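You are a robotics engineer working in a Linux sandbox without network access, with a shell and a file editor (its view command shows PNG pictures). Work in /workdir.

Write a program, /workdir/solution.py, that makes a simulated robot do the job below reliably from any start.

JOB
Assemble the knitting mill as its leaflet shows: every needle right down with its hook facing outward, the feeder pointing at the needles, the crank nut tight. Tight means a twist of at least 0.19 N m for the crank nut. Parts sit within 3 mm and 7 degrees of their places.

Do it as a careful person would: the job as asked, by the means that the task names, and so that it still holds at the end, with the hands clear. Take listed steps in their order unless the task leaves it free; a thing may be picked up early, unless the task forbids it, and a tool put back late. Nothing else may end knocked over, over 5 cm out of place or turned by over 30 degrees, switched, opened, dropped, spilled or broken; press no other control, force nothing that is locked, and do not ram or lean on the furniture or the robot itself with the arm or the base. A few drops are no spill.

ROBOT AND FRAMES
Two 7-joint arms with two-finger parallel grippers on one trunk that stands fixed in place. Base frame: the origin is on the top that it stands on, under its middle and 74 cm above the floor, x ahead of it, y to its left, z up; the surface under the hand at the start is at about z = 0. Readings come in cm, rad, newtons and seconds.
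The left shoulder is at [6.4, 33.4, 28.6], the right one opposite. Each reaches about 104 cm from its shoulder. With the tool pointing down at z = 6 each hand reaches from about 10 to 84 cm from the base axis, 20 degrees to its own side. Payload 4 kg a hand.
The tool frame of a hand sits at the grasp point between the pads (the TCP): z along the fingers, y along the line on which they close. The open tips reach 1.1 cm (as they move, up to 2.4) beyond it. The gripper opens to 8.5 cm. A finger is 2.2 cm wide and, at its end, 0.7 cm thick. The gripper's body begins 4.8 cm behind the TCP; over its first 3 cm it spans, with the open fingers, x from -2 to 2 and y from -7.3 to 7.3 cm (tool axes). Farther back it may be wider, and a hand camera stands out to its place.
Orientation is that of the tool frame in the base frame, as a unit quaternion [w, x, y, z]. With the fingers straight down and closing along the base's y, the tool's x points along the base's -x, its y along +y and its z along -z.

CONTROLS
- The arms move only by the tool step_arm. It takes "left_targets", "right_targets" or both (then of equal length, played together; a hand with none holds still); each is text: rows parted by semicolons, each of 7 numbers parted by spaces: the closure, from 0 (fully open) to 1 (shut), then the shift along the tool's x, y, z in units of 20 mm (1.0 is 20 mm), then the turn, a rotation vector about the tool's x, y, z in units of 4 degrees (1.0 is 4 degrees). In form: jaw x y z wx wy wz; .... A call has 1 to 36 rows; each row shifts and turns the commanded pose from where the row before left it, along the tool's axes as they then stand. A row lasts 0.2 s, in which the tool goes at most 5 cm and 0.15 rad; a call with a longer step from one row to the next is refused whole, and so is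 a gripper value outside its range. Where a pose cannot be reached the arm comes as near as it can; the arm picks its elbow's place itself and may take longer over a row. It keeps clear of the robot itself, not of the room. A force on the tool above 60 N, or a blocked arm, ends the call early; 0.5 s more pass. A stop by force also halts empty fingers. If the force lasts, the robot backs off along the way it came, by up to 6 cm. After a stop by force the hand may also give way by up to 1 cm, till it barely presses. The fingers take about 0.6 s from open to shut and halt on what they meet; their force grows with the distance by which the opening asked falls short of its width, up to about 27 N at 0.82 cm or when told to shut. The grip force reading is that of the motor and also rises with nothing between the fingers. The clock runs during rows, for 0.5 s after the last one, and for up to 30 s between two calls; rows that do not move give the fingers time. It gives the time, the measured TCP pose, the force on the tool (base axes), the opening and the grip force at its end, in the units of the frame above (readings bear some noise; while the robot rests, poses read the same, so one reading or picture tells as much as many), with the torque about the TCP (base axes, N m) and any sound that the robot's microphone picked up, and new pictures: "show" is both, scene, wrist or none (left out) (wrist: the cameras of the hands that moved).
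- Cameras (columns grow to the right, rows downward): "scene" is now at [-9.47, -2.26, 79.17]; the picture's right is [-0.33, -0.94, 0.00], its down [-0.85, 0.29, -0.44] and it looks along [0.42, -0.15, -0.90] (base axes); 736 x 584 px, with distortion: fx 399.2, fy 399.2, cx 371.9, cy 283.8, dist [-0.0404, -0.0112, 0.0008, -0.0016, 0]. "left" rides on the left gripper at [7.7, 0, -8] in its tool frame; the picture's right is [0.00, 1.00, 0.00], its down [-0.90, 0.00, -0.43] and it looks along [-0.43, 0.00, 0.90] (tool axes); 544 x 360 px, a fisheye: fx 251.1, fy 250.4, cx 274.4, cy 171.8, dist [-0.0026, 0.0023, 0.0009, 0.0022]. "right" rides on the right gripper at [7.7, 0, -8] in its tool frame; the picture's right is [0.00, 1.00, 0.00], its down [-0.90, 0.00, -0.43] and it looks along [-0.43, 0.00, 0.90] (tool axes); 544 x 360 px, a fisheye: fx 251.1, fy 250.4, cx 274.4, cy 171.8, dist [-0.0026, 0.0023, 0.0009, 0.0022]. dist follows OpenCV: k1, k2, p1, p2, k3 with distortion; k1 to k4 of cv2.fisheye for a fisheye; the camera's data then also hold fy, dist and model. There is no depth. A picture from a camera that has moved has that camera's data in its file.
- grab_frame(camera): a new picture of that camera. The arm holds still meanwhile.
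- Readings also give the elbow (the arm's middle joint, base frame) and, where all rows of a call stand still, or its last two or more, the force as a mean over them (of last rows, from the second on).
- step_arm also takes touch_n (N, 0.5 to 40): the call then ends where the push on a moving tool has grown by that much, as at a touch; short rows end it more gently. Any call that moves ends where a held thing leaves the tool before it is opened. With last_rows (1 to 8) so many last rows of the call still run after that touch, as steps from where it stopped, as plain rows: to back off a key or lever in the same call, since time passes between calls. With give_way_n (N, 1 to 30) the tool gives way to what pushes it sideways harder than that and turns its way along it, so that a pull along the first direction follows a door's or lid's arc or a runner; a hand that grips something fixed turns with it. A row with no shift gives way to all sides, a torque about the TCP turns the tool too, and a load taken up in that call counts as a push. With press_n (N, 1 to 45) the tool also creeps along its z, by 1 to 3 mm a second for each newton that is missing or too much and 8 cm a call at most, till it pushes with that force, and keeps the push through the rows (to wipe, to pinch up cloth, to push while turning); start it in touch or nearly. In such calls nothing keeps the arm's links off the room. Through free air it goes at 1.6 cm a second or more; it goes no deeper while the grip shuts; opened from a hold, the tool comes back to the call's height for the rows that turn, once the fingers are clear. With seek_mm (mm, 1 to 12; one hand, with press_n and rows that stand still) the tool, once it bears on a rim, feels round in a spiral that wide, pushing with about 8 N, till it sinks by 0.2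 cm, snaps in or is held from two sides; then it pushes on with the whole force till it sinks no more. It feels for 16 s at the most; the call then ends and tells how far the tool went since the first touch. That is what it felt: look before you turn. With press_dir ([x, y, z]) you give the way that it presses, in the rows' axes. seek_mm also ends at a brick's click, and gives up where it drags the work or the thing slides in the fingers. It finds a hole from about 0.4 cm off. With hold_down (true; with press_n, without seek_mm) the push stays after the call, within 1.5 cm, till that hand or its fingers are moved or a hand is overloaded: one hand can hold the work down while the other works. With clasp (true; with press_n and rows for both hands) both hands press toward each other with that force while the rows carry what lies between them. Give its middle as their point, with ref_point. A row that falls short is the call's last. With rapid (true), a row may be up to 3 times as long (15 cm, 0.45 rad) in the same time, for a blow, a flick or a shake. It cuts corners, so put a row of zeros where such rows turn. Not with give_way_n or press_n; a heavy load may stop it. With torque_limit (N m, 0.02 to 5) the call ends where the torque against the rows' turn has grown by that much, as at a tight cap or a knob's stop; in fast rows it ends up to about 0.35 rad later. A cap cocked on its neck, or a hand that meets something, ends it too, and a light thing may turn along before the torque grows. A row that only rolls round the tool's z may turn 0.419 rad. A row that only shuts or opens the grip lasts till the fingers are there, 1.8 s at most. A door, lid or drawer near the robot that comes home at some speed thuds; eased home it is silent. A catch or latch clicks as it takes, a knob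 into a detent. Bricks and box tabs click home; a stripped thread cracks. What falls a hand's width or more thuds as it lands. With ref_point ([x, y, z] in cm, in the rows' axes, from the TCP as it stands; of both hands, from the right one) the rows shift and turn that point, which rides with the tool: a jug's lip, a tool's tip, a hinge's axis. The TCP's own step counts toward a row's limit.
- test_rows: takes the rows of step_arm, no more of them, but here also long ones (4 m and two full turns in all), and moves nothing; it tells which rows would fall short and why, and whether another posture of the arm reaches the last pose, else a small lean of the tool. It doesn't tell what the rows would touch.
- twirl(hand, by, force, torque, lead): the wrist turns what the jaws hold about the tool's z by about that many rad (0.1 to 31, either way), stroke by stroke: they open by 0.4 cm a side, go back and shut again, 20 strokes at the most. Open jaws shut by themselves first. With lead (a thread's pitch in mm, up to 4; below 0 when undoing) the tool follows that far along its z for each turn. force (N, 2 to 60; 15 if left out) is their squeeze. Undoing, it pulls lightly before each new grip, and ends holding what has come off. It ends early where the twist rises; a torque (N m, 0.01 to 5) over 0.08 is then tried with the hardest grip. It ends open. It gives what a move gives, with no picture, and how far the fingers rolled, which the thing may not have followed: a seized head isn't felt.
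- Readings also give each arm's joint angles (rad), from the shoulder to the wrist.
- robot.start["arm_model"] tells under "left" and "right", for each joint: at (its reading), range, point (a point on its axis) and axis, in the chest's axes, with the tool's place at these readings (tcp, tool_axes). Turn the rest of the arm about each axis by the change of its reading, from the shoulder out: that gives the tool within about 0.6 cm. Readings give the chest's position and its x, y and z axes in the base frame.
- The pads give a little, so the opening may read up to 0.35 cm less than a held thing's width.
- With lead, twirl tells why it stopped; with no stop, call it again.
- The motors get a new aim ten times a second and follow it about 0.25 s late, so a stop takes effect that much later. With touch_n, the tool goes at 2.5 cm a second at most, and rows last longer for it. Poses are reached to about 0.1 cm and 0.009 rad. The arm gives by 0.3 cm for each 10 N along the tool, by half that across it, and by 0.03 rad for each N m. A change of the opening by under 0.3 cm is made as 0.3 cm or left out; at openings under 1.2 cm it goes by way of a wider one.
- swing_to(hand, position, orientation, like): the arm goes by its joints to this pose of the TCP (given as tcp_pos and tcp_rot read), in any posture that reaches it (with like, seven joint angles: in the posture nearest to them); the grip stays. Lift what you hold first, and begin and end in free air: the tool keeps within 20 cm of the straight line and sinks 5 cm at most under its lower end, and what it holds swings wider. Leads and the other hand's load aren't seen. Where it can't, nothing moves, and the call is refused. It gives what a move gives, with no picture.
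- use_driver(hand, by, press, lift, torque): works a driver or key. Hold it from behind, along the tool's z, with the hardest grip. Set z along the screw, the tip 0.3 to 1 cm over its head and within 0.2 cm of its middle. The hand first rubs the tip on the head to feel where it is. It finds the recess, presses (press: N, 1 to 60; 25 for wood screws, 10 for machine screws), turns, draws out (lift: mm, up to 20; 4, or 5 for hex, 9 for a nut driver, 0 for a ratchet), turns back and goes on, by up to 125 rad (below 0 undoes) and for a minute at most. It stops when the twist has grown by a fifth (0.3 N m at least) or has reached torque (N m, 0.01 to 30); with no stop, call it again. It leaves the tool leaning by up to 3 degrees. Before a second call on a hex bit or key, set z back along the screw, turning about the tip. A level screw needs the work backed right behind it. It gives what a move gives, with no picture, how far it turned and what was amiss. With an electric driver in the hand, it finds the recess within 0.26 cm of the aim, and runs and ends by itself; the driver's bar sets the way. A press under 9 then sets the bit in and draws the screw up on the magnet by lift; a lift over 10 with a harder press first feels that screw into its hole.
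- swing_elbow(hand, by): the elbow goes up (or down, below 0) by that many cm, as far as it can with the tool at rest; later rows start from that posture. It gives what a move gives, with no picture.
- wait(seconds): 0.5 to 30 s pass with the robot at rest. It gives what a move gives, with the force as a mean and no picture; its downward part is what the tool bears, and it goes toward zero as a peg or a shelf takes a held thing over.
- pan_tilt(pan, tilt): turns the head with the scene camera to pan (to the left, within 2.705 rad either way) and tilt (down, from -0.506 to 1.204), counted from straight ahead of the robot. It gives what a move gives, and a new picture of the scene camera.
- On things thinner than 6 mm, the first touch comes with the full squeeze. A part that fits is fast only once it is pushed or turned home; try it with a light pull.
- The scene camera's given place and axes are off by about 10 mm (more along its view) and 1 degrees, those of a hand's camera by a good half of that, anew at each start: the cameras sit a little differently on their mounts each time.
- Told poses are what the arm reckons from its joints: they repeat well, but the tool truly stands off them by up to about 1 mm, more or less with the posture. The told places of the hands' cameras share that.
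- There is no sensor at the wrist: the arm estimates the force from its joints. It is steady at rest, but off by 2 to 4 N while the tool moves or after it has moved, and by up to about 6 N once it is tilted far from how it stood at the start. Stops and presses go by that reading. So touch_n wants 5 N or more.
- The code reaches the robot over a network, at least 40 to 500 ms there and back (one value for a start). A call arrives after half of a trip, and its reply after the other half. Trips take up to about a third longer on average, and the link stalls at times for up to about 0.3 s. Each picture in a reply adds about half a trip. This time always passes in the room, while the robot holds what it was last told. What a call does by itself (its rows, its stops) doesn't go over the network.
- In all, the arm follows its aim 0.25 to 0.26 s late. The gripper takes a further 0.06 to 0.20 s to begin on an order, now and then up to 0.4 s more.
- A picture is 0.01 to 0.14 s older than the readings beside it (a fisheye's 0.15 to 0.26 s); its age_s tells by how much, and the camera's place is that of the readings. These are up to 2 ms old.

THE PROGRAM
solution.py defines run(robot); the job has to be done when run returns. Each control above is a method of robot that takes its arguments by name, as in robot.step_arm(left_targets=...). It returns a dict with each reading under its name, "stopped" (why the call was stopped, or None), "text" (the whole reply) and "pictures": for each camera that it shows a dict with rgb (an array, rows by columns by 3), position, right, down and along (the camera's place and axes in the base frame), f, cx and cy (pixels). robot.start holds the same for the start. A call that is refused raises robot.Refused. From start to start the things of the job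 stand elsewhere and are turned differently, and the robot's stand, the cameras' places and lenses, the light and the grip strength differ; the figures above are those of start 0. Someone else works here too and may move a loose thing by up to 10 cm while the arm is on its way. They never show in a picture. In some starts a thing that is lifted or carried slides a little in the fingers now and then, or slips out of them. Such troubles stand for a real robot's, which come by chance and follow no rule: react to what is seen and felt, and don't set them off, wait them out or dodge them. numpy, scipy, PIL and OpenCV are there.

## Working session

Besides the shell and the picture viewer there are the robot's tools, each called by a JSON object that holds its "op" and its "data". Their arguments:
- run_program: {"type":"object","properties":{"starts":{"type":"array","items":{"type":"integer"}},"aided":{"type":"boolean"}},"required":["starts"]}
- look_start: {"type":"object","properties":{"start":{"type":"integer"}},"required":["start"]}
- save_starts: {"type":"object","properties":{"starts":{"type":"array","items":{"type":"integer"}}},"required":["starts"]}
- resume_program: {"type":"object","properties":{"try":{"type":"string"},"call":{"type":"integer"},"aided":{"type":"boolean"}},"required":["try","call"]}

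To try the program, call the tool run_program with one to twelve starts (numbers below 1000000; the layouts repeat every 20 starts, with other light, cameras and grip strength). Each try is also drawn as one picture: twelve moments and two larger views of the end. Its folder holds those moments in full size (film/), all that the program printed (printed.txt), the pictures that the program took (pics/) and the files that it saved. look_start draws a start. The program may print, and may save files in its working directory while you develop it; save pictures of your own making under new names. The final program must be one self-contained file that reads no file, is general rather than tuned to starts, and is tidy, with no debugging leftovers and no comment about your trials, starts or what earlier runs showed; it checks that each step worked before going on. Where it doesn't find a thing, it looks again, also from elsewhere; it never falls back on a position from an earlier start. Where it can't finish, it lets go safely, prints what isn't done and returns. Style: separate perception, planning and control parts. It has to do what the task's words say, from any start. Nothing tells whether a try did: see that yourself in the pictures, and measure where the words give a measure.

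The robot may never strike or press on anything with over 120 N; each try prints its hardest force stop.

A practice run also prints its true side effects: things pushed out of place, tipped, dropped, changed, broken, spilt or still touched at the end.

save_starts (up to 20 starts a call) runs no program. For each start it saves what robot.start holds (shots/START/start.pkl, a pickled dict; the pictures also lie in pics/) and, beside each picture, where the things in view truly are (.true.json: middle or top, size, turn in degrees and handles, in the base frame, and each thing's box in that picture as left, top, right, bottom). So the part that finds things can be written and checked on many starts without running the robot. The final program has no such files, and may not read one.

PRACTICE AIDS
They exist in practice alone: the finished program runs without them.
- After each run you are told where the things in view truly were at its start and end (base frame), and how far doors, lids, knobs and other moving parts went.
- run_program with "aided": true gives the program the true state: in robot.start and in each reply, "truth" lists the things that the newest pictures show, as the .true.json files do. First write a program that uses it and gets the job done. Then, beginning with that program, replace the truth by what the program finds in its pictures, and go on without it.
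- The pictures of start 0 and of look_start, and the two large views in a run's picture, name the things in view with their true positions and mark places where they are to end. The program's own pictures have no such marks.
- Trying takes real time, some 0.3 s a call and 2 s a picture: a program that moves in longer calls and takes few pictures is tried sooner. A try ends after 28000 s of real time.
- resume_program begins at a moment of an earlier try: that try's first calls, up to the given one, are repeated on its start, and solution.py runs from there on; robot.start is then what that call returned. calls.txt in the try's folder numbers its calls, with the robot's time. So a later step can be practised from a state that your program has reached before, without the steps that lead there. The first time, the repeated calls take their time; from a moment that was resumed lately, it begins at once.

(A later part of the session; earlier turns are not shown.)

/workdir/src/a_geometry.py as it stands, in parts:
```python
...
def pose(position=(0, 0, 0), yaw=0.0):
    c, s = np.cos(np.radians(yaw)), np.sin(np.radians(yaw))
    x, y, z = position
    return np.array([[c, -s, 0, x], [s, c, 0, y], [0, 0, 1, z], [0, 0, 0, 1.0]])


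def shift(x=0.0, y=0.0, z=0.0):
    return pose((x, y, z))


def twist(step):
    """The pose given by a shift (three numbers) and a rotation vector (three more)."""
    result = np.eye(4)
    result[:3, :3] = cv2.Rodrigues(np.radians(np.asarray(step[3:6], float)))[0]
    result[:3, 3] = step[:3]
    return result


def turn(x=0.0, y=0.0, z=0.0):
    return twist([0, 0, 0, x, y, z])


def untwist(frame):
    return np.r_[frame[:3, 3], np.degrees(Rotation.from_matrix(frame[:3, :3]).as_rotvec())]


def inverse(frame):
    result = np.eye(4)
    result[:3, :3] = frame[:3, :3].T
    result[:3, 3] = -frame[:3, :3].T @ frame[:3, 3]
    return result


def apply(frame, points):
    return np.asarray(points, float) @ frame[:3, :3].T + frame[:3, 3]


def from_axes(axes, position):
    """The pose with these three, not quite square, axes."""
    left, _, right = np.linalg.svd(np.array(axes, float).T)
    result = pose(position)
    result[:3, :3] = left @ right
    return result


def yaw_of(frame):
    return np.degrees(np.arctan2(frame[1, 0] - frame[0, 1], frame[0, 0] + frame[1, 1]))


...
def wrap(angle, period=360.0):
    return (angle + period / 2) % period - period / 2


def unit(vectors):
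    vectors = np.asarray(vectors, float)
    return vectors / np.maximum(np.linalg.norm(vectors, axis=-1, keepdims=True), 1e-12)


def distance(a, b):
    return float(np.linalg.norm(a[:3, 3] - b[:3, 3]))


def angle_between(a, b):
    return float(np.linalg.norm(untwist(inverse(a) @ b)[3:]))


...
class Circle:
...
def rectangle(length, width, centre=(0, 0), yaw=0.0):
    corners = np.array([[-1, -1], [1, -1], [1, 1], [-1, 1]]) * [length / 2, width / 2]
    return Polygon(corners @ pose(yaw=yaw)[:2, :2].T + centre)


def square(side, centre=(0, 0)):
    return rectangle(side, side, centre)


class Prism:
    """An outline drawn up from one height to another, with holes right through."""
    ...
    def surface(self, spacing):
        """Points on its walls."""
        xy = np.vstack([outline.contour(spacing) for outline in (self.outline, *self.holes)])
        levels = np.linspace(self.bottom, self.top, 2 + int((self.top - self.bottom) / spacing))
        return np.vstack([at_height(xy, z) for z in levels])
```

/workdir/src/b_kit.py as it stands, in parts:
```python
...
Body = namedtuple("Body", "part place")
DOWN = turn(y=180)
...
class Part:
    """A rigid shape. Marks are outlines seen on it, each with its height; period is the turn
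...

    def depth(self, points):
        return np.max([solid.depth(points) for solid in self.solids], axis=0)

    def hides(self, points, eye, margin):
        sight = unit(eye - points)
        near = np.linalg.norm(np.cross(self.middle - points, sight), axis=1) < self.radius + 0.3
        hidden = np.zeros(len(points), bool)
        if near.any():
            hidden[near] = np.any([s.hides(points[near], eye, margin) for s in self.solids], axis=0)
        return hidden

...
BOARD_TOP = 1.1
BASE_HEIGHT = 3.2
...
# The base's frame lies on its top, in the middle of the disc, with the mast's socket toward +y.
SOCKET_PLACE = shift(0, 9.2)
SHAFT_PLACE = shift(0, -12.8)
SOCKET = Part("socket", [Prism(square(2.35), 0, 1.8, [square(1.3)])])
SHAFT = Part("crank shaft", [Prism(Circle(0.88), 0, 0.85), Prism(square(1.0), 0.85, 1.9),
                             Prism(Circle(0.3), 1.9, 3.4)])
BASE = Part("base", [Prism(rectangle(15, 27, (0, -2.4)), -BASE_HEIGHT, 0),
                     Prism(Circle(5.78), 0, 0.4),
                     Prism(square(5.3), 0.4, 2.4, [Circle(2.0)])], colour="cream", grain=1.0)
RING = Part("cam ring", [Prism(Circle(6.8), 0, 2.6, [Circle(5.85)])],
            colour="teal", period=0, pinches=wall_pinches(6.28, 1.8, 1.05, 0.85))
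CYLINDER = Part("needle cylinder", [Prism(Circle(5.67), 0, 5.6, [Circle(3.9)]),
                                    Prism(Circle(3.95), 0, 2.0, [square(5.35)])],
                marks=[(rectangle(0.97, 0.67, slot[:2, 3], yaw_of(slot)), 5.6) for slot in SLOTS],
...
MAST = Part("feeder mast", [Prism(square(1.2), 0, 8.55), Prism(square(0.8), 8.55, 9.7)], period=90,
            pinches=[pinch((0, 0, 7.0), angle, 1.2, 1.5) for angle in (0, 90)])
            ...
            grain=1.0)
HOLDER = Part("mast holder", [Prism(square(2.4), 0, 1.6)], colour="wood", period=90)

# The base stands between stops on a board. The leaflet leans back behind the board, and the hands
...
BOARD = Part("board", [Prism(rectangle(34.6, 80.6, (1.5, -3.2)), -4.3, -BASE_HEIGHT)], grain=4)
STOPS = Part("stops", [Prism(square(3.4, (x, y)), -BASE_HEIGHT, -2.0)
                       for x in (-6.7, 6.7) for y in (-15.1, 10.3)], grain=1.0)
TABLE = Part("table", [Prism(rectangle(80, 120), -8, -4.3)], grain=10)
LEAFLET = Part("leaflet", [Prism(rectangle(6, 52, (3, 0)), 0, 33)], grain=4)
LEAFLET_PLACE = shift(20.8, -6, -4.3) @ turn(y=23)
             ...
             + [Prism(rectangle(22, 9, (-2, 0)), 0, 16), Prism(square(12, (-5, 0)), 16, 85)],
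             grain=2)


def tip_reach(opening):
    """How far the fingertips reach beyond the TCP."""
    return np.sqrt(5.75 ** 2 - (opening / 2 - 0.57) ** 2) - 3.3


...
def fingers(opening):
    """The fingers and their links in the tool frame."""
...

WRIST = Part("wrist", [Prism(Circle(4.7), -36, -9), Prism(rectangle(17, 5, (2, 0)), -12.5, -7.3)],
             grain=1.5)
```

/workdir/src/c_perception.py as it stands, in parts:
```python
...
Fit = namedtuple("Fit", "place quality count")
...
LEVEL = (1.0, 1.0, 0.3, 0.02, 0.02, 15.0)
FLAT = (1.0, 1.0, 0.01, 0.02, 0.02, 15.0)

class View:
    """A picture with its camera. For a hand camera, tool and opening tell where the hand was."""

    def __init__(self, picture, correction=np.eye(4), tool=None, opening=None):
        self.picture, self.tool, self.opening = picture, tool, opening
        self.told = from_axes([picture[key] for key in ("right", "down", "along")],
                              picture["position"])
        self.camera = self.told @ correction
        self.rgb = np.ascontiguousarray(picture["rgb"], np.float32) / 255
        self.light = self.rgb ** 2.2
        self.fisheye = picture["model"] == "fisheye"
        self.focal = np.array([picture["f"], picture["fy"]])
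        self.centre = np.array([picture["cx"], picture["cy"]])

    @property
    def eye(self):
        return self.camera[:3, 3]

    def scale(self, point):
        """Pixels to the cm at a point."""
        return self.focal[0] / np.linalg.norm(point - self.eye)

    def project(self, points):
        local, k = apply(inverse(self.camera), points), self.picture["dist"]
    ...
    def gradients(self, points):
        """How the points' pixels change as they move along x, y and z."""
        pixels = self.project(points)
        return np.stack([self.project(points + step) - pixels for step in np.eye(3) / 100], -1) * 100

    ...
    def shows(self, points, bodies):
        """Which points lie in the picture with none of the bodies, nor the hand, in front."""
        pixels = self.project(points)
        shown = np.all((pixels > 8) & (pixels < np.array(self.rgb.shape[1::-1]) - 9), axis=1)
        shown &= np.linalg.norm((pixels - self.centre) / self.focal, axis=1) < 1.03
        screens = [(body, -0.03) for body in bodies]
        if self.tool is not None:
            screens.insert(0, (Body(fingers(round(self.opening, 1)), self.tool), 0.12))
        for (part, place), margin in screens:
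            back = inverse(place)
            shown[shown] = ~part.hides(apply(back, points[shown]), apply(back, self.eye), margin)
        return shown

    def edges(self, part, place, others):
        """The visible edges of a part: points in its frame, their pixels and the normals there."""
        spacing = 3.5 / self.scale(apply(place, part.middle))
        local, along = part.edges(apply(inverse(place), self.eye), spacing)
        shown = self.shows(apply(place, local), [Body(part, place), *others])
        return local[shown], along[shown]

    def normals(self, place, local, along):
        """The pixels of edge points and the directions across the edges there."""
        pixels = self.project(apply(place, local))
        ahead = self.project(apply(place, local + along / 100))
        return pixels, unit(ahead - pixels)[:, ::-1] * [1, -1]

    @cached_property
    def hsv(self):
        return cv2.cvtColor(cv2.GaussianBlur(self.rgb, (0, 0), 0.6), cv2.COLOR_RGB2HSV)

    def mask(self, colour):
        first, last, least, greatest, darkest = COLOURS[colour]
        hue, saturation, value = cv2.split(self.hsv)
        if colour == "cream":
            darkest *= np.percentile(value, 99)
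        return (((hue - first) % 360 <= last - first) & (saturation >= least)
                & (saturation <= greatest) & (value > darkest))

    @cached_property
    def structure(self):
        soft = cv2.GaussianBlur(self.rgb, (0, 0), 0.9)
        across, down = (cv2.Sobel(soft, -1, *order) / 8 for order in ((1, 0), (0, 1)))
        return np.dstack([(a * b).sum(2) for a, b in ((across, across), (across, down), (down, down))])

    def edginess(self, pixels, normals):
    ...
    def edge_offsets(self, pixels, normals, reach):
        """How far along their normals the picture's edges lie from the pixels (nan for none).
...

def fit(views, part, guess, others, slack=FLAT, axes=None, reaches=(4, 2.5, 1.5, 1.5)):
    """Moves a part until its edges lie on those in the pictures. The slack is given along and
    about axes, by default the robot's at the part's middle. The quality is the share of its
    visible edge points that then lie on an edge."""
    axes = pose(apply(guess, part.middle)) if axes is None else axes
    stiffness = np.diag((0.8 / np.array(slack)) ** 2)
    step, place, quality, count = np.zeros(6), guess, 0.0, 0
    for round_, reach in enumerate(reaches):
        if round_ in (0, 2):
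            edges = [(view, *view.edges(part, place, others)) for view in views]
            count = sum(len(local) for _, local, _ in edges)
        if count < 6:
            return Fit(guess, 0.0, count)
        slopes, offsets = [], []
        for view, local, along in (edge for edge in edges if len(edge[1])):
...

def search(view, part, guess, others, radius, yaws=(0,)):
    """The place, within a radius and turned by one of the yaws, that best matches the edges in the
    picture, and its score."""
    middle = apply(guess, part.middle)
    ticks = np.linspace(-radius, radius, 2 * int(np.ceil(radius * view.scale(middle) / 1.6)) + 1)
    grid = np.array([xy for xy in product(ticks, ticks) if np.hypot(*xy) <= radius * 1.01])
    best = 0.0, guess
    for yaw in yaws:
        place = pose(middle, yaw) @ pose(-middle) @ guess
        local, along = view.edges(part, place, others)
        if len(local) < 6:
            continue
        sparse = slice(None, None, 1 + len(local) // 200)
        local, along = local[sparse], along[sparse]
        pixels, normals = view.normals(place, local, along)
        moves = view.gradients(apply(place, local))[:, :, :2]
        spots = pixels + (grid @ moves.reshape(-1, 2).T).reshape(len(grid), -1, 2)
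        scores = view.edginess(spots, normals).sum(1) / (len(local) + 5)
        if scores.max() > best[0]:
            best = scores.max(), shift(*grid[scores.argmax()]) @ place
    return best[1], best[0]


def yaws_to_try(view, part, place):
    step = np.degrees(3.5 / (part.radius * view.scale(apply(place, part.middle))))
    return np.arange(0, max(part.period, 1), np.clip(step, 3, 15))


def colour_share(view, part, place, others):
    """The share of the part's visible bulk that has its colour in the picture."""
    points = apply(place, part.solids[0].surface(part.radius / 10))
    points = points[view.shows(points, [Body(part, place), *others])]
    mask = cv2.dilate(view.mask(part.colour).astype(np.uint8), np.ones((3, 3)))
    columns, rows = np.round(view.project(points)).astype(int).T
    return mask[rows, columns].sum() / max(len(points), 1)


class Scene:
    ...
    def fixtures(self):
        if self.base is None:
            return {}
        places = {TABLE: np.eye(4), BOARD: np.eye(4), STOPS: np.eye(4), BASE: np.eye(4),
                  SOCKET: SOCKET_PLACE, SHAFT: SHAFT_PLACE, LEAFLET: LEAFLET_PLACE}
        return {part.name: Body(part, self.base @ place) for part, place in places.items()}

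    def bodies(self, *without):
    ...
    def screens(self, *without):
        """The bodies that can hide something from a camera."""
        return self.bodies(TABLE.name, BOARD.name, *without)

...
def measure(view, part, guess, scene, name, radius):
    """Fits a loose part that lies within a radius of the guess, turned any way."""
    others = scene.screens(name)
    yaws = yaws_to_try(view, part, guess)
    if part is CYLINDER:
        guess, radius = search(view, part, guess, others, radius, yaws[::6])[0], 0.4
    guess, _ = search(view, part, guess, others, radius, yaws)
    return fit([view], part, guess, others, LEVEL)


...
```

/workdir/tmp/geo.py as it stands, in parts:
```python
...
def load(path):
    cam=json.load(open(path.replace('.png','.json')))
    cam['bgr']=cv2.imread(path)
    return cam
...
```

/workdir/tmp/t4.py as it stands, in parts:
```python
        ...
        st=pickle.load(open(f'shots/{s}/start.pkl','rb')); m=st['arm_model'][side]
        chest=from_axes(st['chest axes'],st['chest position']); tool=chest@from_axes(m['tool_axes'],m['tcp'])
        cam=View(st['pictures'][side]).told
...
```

```bash
cd /workdir && python3 - <<'E'
s=open('src/b_kit.py').read()
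s=s.replace('''SOCKET_PLACE = shift(0, 9.2)
SHAFT_PLACE = shift(0, -12.8)
SOCKET = Part("socket", [Prism(square(2.35), 0, 1.8, [square(1.3)])])
SHAFT = Part("crank shaft", [Prism(Circle(0.88), 0, 0.85), Prism(square(1.0), 0.85, 1.9),
                             Prism(Circle(0.3), 1.9, 3.4)])
BASE = Part("base", [Prism(rectangle(15, 27, (0, -2.4)), -BASE_HEIGHT, 0),
                     Prism(Circle(5.78), 0, 0.4),
                     Prism(square(5.3), 0.4, 2.4, [Circle(2.0)])], colour="cream", grain=1.0)
''','''SOCKET, SHAFT = (0, 9.2), (0, -12.8)
BASE = Part("base", [Prism(rectangle(15, 27, (0, -2.4)), -BASE_HEIGHT, 0),
                     Prism(Circle(5.78), 0, 0.4),
                     Prism(square(5.3), 0.4, 2.4, [Circle(2.0)]),
                     Prism(square(2.35, SOCKET), 0, 1.8, [square(1.3, SOCKET)]),
                     Prism(Circle(0.88, SHAFT), 0, 0.85),
                     Prism(square(1.0, SHAFT), 0.85, 1.9),
                     Prism(Circle(0.3, SHAFT), 1.9, 3.4)], colour="cream", grain=0.8)
''')
s=s.replace("Prism(Circle(3.95), 0, 2.0, [square(5.35)])","Prism(Circle(4.7), 0, 2.0, [square(5.35)])")
s=s.replace('''HOLDER = Part("mast holder", [Prism(square(2.4), 0, 1.6)], colour="wood", period=90)
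''','''HOLDER = Part("mast holder", [Prism(square(2.4), 0, 1.6)])
MAST_IN_HOLDER = Part(HOLDER.name, HOLDER.solids + MAST.solids, colour="wood", period=90)
''')
s=s.replace('''    def depth(self, points):
        return np.max([solid.depth(points) for solid in self.solids], axis=0)
''','''    @cached_property
    def bulk(self):
        """Points spread through its first solid."""
        wall = self.solids[0].surface(self.radius)
        ticks = np.linspace(wall.min(0), wall.max(0), 12)[1:-1].T
        points = np.array(list(product(*ticks)))
        return points[self.solids[0].depth(points) > 0.1]

    def depth(self, points):
        return np.max([solid.depth(points) for solid in self.solids], axis=0)
''')
s=s.replace('''WRIST = Part("wrist"''','''def hand(tool, opening):
    return [Body(fingers(round(opening, 1)), tool), Body(WRIST, tool)]


def link(start, end):
    """An arm's link between two joints."""
    along = unit(end - start)
    across = unit(np.cross(along, [1.0, 0.1, 0.0]))
    part = Part("link", [Prism(Circle(6.0), -5, np.linalg.norm(end - start) + 5)], grain=4)
    return Body(part, from_axes([across, np.cross(along, across), along], start))


WRIST = Part("wrist"''')
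# move WRIST before the functions
a=s.index('WRIST = Part("wrist"'); w=s[a:].rstrip()+'\n'; s=s[:a]
s=s.replace('''             grain=2)

''','''             grain=2)
# Wrist and camera, in the tool frame.
'''+w+'''UNSEEN = Part("things not yet seen", [Prism(rectangle(46, 84, (-3, -3)), -4, 7)], grain=10)

''',1) if False else s.replace('''             grain=2)

''','''             grain=2)
# Wrist and camera, in the tool frame.
'''+w+'\n',1)
s=s.replace('''LEAFLET = Part("leaflet"''','''UNSEEN = Part("things not yet seen", [Prism(rectangle(46, 84, (-3, -3)), -4, 7)], grain=10)
LEAFLET = Part("leaflet"''')
open('src/b_kit.py','w').write(s)

s=open('src/c_perception.py').read()
a=s.index('class View:'); b=s.index('    @property\n    def eye')
s=s[:a]+'''def told_camera(picture):
    return from_axes([picture[key] for key in ("right", "down", "along")], picture["position"])


def unhidden(points, eye, bodies, margin=-0.03):
    """Which points an eye can see past the bodies."""
    shown = np.ones(len(points), bool)
    for part, place in bodies:
        back = inverse(place)
        shown[shown] = ~part.hides(apply(back, points[shown]), apply(back, eye), margin)
    return shown


class View:
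    """A picture with its camera's pose and, for a hand camera, the fingers in front of it."""

    def __init__(self, picture, camera, own_fingers=None):
        self.picture, self.camera, self.fingers = picture, camera, own_fingers
        self.rgb = np.ascontiguousarray(picture["rgb"], np.float32) / 255
        self.light = self.rgb ** 2.2
        self.fisheye = picture["model"] == "fisheye"
        self.focal = np.array([picture["f"], picture["fy"]])
        self.centre = np.array([picture["cx"], picture["cy"]])

    @property
    def tool(self):
        return self.fingers.place

'''+s[b:]
a=s.index('        screens = [(body, -0.03)'); b=s.index('    def edges(self, part, place, others)')
s=s[:a]+'''        if self.fingers:
            shown[shown] = unhidden(points[shown], self.eye, [self.fingers], 0.12)
        shown[shown] = unhidden(points[shown], self.eye, bodies)
        return shown

'''+s[b:]
s=s.replace('''"""The visible edges of a part: points in its frame, their pixels and the normals there."""''','''"""The visible edges of a part: points in its frame and their directions."""''')
s=s.replace('''    points = apply(place, part.solids[0].surface(part.radius / 10))
    points = points[view.shows(points, [Body(part, place), *others])]
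    mask = cv2.dilate(view.mask(part.colour).astype(np.uint8), np.ones((3, 3)))
    columns, rows = np.round(view.project(points)).astype(int).T
    return mask[rows, columns].sum() / max(len(points), 1)
''','''    points = apply(place, part.bulk)
    columns, rows = np.round(view.project(points[view.shows(points, others)])).astype(int).T
    return view.mask(part.colour)[rows, columns].sum() / max(len(rows), 1)
''')
s=s.replace('''        places = {TABLE: np.eye(4), BOARD: np.eye(4), STOPS: np.eye(4), BASE: np.eye(4),
                  SOCKET: SOCKET_PLACE, SHAFT: SHAFT_PLACE, LEAFLET: LEAFLET_PLACE}
        return {part.name: Body(part, self.base @ place) for part, place in places.items()}
''','''        fixed = {part.name: Body(part, self.base) for part in (TABLE, BOARD, STOPS, BASE)}
        return {**fixed, LEAFLET.name: Body(LEAFLET, self.base @ LEAFLET_PLACE)}

    def __getitem__(self, name):
        return {**self.fixtures(), **self.things}[name]

    def note(self, name, part, place):
        """Takes in a new measurement. What stands on the board goes with the base."""
        if part is not BASE:
            self.things[name] = Body(part, place)
            return
        if self.base is not None:
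            moved = place @ inverse(self.base)
            self.things = {key: Body(body.part, moved @ body.place)
                           for key, body in self.things.items()}
        self.base = place
''')
s=s.replace("> 0.6),","> 0.4),")
s=s.replace("return np.arange(0, max(part.period, 1), np.clip(step, 3, 15))","return wrap(np.arange(0, max(part.period, 1), np.clip(step, 3, 15)), max(part.period, 1))")
# focus weights in fit
s=s.replace('''def fit(views, part, guess, others, slack=FLAT, axes=None, reaches=(4, 2.5, 1.5, 1.5)):
    """Moves a part until its edges lie on those in the pictures. The slack is given along and
    about axes, by default the robot's at the part's middle. The quality is the share of its
    visible edge points that then lie on an edge."""''','''def fit(view, part, guess, others, slack=FLAT, axes=None, focus=None, reaches=(4, 2.5, 1.5, 1.5)):
    """Moves a part until its edges lie on those in the picture. The slack is given along and
    about axes, by default the robot's at the part's middle. Edges near a focus count most. The
    quality is the share of the visible edge points that then lie on an edge."""''')
a=s.index('    step, place, quality, count = np.zeros(6)'); b=s.index('def search(')
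s=s[:a]+'''    step, place = np.zeros(6), guess
    for round_, reach in enumerate(reaches):
        if round_ in (0, 2):
            local, along = view.edges(part, place, others)
        if len(local) < 6:
            return Fit(guess, 0.0, len(local))
        offsets = view.edge_offsets(*view.normals(place, local, along), reach)
        seen = np.isfinite(offsets)
        offsets, points = offsets[seen], apply(place, local[seen])
        normals = view.normals(place, local[seen], along[seen])[1]
        pull = np.einsum("ni,nij->nj", normals, view.gradients(points)) @ axes[:3, :3]
        slopes = np.c_[pull, np.radians(np.cross(apply(inverse(axes), points), pull))]
        weights = 1 if focus is None else 1 / (1 + ((points - focus) ** 2).sum(1) / 16)
        change = np.zeros(6)
        for scale in np.geomspace(reach, reach / 4, 8):
            weighted = slopes.T * weights / (1 + ((offsets - slopes @ change) / scale) ** 2)
            change = np.linalg.solve(weighted @ slopes + stiffness,
                                     weighted @ offsets - stiffness @ step)
        step = step + change
        place = axes @ twist(step) @ inverse(axes) @ guess
    return Fit(place, np.sum(np.abs(offsets - slopes @ change) < 0.7) / len(local), len(local))


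'''+s[b:]
s=s.replace("    return fit([view], part, guess, others, LEVEL)","    return fit(view, part, guess, others, LEVEL)")
s+='''def track(view, scene, name, radius, others=(), yaws=(0,), focus=None, slack=LEVEL):
    """Fits a known thing again near where it was."""
    part, guess = scene[name]
    others = [*scene.screens(name), *others]
    guess, _ = search(view, part, guess, others, radius, yaws)
    return fit(view, part, guess, others, slack, focus=focus)


def camera_mount(views, sightings, mount):
    """Where a camera sits on its hand, and where the base stands, from fits of the base in views
    with the hand turned in different ways. The base's known height fixes the camera's."""
    relative = [inverse(view.camera) @ place for view, place in zip(views, sightings)]

    def unpack(x):
        return mount @ twist(x[:6]), pose((x[6], x[7], BOARD_TOP + BASE_HEIGHT), x[8])

    def misfit(x):
        new_mount, base = unpack(x)
        errors = [untwist(inverse(base) @ view.tool @ new_mount @ seen) / ([0.04] * 3 + [0.15] * 3)
                  for view, seen in zip(views, relative)]
        return np.r_[np.ravel(errors), x[:6] / ([0.6] * 3 + [0.7] * 3)]

    first = [0] * 6 + [*sightings[0][:2, 3], yaw_of(sightings[0])]
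    result = least_squares(misfit, first, loss="soft_l1")
    return *unpack(result.x), np.abs(result.fun).max()


'''
open('src/c_perception.py','w').write(s)
E
cat > src/d_planning.py <<'E'
# ======================================================================================
# Planning
# ======================================================================================

Grasp = namedtuple("Grasp", "tool contact width effort")
Plan = namedtuple("Plan", "cost arm grasp seat")
Obstacles = namedtuple("Obstacles", "things robot")

TAKING_GAP = 1.2
RELEASING_GAP = 0.62


class Chain:
    """An arm's joints."""

    def __init__(self, model, chest):
        self.rest, self.limits = np.array(model["at"]), np.array(model["range"])
        self.points = apply(chest, model["point"])
        self.axes = unit(np.array(model["axis"]) @ chest[:3, :3].T)
        self.tool = chest @ from_axes(model["tool_axes"], model["tcp"])
        self.shoulder = self.points[1]

    def forward(self, joints):
        """The tool's pose, and a point on each joint's axis with its direction."""
        rotation, offset, points, axes = np.eye(3), np.zeros(3), [], []
        for point, axis, angle in zip(self.points, self.axes, joints - self.rest):
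            points.append(rotation @ point + offset)
            axes.append(rotation @ axis)
            rotation = rotation @ cv2.Rodrigues(angle * axis)[0]
            offset = points[-1] - rotation @ point
        moved = pose(offset)
        moved[:3, :3] = rotation
        return moved @ self.tool, np.array(points), np.array(axes)

    def upright(self, tool):
        """Joint angles with the elbow on top that come roughly to a pose."""
        joints = np.array([0, 0.4, 0, 1.6, 0, 1.14, 0])
        _, points, axes = self.forward(joints)
        now, then = points[5] - points[0], apply(tool, [0, 0, -31]) - points[0]
        joints[0] = np.arctan2(np.cross(now, then)[2], now[:2] @ then[:2]) * axes[0, 2]
        joints[6] = np.radians(yaw_of(tool @ inverse(self.forward(joints)[0]))) * axes[6, 2]
        return joints

    def solve(self, tool, near=None):
        """Joint angles for a pose: near given ones, else with the elbow on top. None if there are
        none well within the joints' ranges."""
        joints = self.upright(tool) if near is None else np.array(near, float)
        free = [0, 1, 3, 4, 5, 6] if near is None else list(range(7))
        for _ in range(20):
            frame, points, axes = self.forward(joints)
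            rotation = cv2.Rodrigues(tool[:3, :3] @ frame[:3, :3].T)[0].ravel()
            error = np.r_[tool[:3, 3] - frame[:3, 3], 30 * rotation]
            if np.abs(error).max() < 0.05:
                joints = wrap(joints, 2 * np.pi)
                return joints if self.spare(joints).min() > 0.05 else None
            slopes = np.c_[np.cross(axes, frame[:3, 3] - points), 30 * axes].T[:, free]
            step = slopes.T @ np.linalg.solve(slopes @ slopes.T + np.eye(6), error)
            joints[free] += step * min(1.0, 0.6 / np.abs(step).max())
        return None

    def spare(self, joints):
        return np.minimum(joints - self.limits[:, 0], self.limits[:, 1] - joints)

    def bodies(self, joints, opening):
        tool, points, _ = self.forward(joints)
        return [*hand(tool, opening), link(points[1], points[3]), link(points[3], points[5])]


def gap(first, second, enough=4.0):
    """The room between two bodies, negative where they overlap."""
    middles = [apply(place, part.middle) for part, place in (first, second)]
    if np.linalg.norm(middles[0] - middles[1]) > first.part.radius + second.part.radius + enough:
        return enough
    for (part, place), (other, where) in ((first, second), (second, first)):
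        points = apply(inverse(where) @ place, part.cloud)
        points = points[((points - other.middle) ** 2).sum(1) < (other.radius + enough) ** 2]
        if len(points):
            enough = min(enough, -other.depth(points).max())
    return enough


def room(bodies, obstacles):
    return min((gap(body, obstacle) for body, obstacle in product(bodies, obstacles)), default=4.0)


def raised(frame, by):
    return shift(z=by) @ frame


def strain(arm, tool, opening, obstacles):
    """How awkward it is to bring the hand straight down to a pose (inf if it can't be done), and
    the joint angles there."""
    joints = arm.chain.solve(tool)
    if joints is None or arm.chain.solve(raised(tool, 8), joints) is None:
        return np.inf, joints
    least = np.inf
    for rise in (0, 2.5, 7):
        tips, wrist = hand(raised(tool, rise), opening)
        least = min(least, room([wrist], obstacles.things), room([tips, wrist], obstacles.robot))
        if least < 0.8 or room([tips], obstacles.things) < 0.06:
            return np.inf, joints
    tightness = np.maximum(1 - arm.chain.spare(joints) / 0.25, 0).sum()
    reach = np.linalg.norm(tool[:2, 3] - arm.chain.shoulder[:2])
    return tightness + max(3 - least, 0) + reach / 30, joints


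def grasps(part, leans):
    """The tool's poses in the part's frame that hold it."""
    for grip, flip, lean in product(part.pinches, (0, 180), leans):
        contact = grip.frame @ turn(z=flip) @ turn(y=lean)
        bite = (grip.bite - 1.1 * abs(np.sin(np.radians(lean)))) / np.cos(np.radians(lean))
        tool = contact @ shift(z=bite - tip_reach(grip.width))
        yield Grasp(tool, contact, grip.width, grip.effort + abs(lean) / 8)


def best_plan(body, seats, options):
    """The easiest way to take a body to one of the seats. Each option is an arm with a grasp, the
    cost of choosing them and what is in that arm's way."""
    best = Plan(np.inf, None, None, None)
    order = sorted(range(len(seats)), key=lambda index: angle_between(body.place, seats[index]))
    for effort, arm, grasp, obstacles in sorted(options, key=lambda option: option[0]):
        if effort + 1.5 >= best.cost:
            break
        around = Obstacles([*obstacles.things, body], obstacles.robot)
        cost, before = strain(arm, body.place @ grasp.tool, grasp.width + TAKING_GAP, around)
        for index in order:
            if effort + cost + 0.8 + angle_between(body.place, seats[index]) / 150 >= best.cost:
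                break
            more, after = strain(arm, seats[index] @ grasp.tool, grasp.width + RELEASING_GAP, obstacles)
            if more < np.inf:
                total = effort + cost + more + np.abs(after - before).max() / 2.6
                best = min(best, Plan(total, arm, grasp, index), key=lambda plan: plan.cost)
    return best if best.arm else None


def carried(tool, opening, load):
    return hand(tool, opening) + ([Body(load.part, tool @ load.place)] if load else [])


def crossing(arm, target, obstacles):
    """The poses above the hand and above the target between which the joints can swing freely,
    and the joint angles at the second; None if there is no such height."""
    everything = obstacles.things + obstacles.robot
    for height in (0, *range(12, 46, 3)):
        ends = [raised(end, max(height - end[2, 3], 0)) for end in (arm.aim, target)]
        first, last = arm.chain.solve(ends[0], arm.joints), arm.chain.solve(ends[1])
        first = arm.joints if first is None and height <= arm.aim[2, 3] else first
        if first is None or last is None:
            continue
        count = 3 + int(np.abs(last - first).max() / 0.1)
        tools = [arm.chain.forward(joints)[0] for joints in np.linspace(first, last, count)]
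        coarse_to_fine = tools[::4] + tools[2::4] + tools[1::2]
        if all(room(carried(tool, arm.opening, arm.load), everything) > 1.2 for tool in coarse_to_fine):
            return *ends, last
    return None


def looking_at(point, yaw, away):
    """The tool's pose, pointing down, whose camera has a point in clear view from so far away."""
    return pose(point, yaw) @ DOWN @ shift(0.26 * away - 7.7, 0, 8 - 0.97 * away)


def vantage(arm, point, away, obstacles):
    """A pose from which the arm can look at a point, with the least turn of its joints."""
    choices = []
    for yaw in range(0, 360, 45):
        tool = looking_at(point, yaw, away)
        joints = arm.chain.solve(tool)
        if joints is not None and room(hand(tool, arm.opening), obstacles.things + obstacles.robot) > 2:
            choices.append((np.abs(joints - arm.joints).max(), yaw, tool))
    return min(choices)[2] if choices else None


def hover(arm, goal, host, focus, clearance, obstacles):
    """The pose near a goal from which the camera sees enough of the host, around a focus, past
    the held part. It lies at least the clearance above the goal."""
    marks = apply(host.place, host.part.edges(apply(inverse(host.place), focus + 20 * UP), 0.25)[0])
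    marks = marks[np.argsort(np.linalg.norm(marks - focus, axis=1))[:150]]
    backward = unit(-goal[:3, 0] * [1, 1, 0])
    choices = []
    for back, rise in product((0, 2.5, 5, 8), (0, 2, 5)):
        tool = pose(back * backward) @ raised(goal, clearance + rise)
        bodies = carried(tool, arm.opening, arm.load)
        if back and (room(bodies, obstacles.things + obstacles.robot) < 0.6
                     or arm.chain.solve(tool) is None):
            continue
        eye = (tool @ arm.mount)[:3, 3]
        open_view = unhidden(marks, eye, obstacles.things)
        share = unhidden(marks[open_view], eye, bodies[::2], 0.1).sum() / max(open_view.sum(), 1)
        choices.append((10 * max(0.7 - share, 0) + (back + rise) / 10, back, rise, tool))
    return min(choices)[3]


E
cat > src/e_control.py <<'E'
# ======================================================================================
# Control
# ======================================================================================

OPENINGS = (0, 0.85, 1.31, 1.73, 2.53, 3.4, 4.23, 5.91, 8.5)
CLOSURES = (1, 0.9, 0.85, 0.8, 0.7, 0.6, 0.5, 0.3, 0)
GIVE = 0.03  # cm for each newton along the tool


class Setback(Exception):
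    """Something went wrong that another try may mend."""


class Arm:
    """One arm. Rows are steps from the commanded pose, so that pose is kept here as the aim."""

    def __init__(self, robot, side):
        start = robot.start
        self.robot, self.side, self.reading = robot, side, start
        chest = from_axes(start["chest axes"], start["chest position"])
        self.chain = Chain(start["arm_model"][side], chest)
        self.told_mount = inverse(self.chain.tool) @ told_camera(start["pictures"][side])
        self.mount = self.told_mount
        self.aim = self.measured
        self.closure = np.interp(self.opening, OPENINGS, CLOSURES)
        self.load, self.width = None, 0.0

    def read(self, name):
        return np.array(self.reading[f"{self.side}_{name}"], float)

    @property
    def measured(self):
        frame = pose(self.read("tcp_pos"))
        frame[:3, :3] = Rotation.from_quat(np.roll(self.read("tcp_rot"), -1)).as_matrix()
        return frame

    @property
    def joints(self):
        return self.read("joint angles")

    @property
    def opening(self):
        return max(float(self.read("opening")), 0.0)

    def look(self):
        picture = self.robot.grab_frame(camera=self.side)["pictures"][self.side]
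        tool = told_camera(picture) @ inverse(self.told_mount)
        tool[:3, 3] = self.read("tcp_pos")
        return View(picture, tool @ self.mount, hand(tool, self.opening)[0])

    def call(self, method, **arguments):
        """Runs a control, and notices when the load is gone. Returns why it stopped, if it did."""
        try:
            self.reading = method(**arguments)
        except self.robot.Refused as refusal:
            raise Setback(f"the {self.side} arm refused a move: {refusal}") from None
        stopped = self.reading["stopped"] or ""
        if self.load and ("left the tool" in stopped or self.opening < self.width - 0.4):
            name, self.load, self.aim = self.load.part.name, None, self.measured
            raise Setback(f"the {name} slipped out of the fingers")
        return stopped

    def play(self, steps, **options):
        rows = [[self.closure, *step[:3] / 2, *step[3:] / 4] for step in steps]
        text = "; ".join(" ".join(f"{value:.5f}" for value in row) for row in rows)
        return self.call(self.robot.step_arm, **{f"{self.side}_targets": text}, **options)

    def follow(self, target, stride, **options):
        """Goes straight toward a pose. Returns whether a touch ended it."""
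        start, change = self.aim, untwist(inverse(self.aim) @ target)
        count = 1 + int(max(np.linalg.norm(change[:3]) / stride, np.linalg.norm(change[3:]) / 6))
        path = [start @ twist(change * share) for share in np.linspace(0, 1, count + 1)]
        steps = [untwist(inverse(a) @ b) for a, b in zip(path, path[1:])] + [np.zeros(6)]
        for first in range(0, len(steps), 36):
            stopped = self.play(steps[first:first + 36], **options)
            if "as much as was asked" in stopped:
                gone = untwist(inverse(start) @ self.measured)[:3]
                self.aim = start @ twist(change * (gone @ change[:3]) / (change[:3] @ change[:3] + 1e-9))
                return True
            if stopped:
                self.aim = self.measured
                raise Setback(f"the {self.side} arm {stopped}")
        self.aim = target
        return False

    def move(self, target):
        """Goes straight through free air."""
        for _ in range(2):
            if distance(self.aim, target) < 0.02 and angle_between(self.aim, target) < 0.2:
                return
            self.follow(target, 2.0 if self.load else 3.0)
            miss = self.measured[:3, 3] - target[:3, 3]
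            self.aim = pose(np.where(np.abs(miss) > 0.16, miss, 0)) @ target
            if angle_between(self.measured, target) > 1.2:
                self.aim = self.measured
        if distance(self.aim, target) > 0.5:
            raise Setback(f"the {self.side} arm fell short of a pose")

    def feel(self, target, stride=0.5, force=8):
        """Goes slowly toward a pose. Returns whether it met something on the way."""
        return self.follow(target, stride, touch_n=force)

    def swing(self, target, joints):
        quaternion = np.roll(Rotation.from_matrix(target[:3, :3]).as_quat(), 1)
        stopped = self.call(self.robot.swing_to, hand=self.side, position=target[:3, 3].tolist(),
                            orientation=quaternion.tolist(), like=joints.tolist())
        self.aim = target
        if stopped or distance(self.measured, target) > 0.5:
            self.aim = self.measured
            raise Setback(f"the {self.side} arm did not finish a swing: {stopped}")

    def press(self, force, rows=6, seek_mm=None):
        """Pushes straight down, and with seek_mm feels round for a hole."""
        options = {"press_n": force, "press_dir": (-self.aim[2, :3]).tolist()}
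        if seek_mm:
            options["seek_mm"] = seek_mm
        stopped = self.play([np.zeros(6)] * rows, **options)
        height = self.measured[2, 3] - GIVE * max(self.read("force")[2] - 1, 0)
        basis = self.measured if stopped or seek_mm else self.aim
        self.aim = raised(basis, height - basis[2, 3])

    def open_to(self, width):
        self.load = None
        self.closure = np.interp(width, OPENINGS, CLOSURES)
        if abs(self.opening - width) > 0.2:
            self.play([np.zeros(6)])

    def take(self, load, width):
        """Shuts the fingers on a part of this width."""
        self.closure = 1.0
        self.play([np.zeros(6)])
        if not -0.35 < self.opening - width < 0.45:
            raise Setback(f"the fingers did not close on the {load.part.name}")
        self.load, self.width = load, self.opening

    def screw(self, torque, lead):
        """Turns what the fingers hold clockwise for a while. Returns whether it became tight."""
        self.load = None
        stopped = self.call(self.robot.twirl, hand=self.side, by=25, torque=torque, lead=lead)
        self.aim, self.closure = self.measured, np.interp(self.opening, OPENINGS, CLOSURES)
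        return "torque asked" in stopped


E
grep -n "twirl\|torque" runs/007_start2/printed.txt | cut -c1-600
```

```text
24:   | fingers rolled: 7.295 | strokes: 5 | stopped: the twist at the wrist rose to the torque asked for
25:289.2 [31.91, -9.17, 8.74] [-0.005, 0.814, -0.581, 0.007] 3.68 [-0.5, 0.6, 0.4] [0.04, -0.13, 0.08] the twist at the wrist rose to the torque asked for
```

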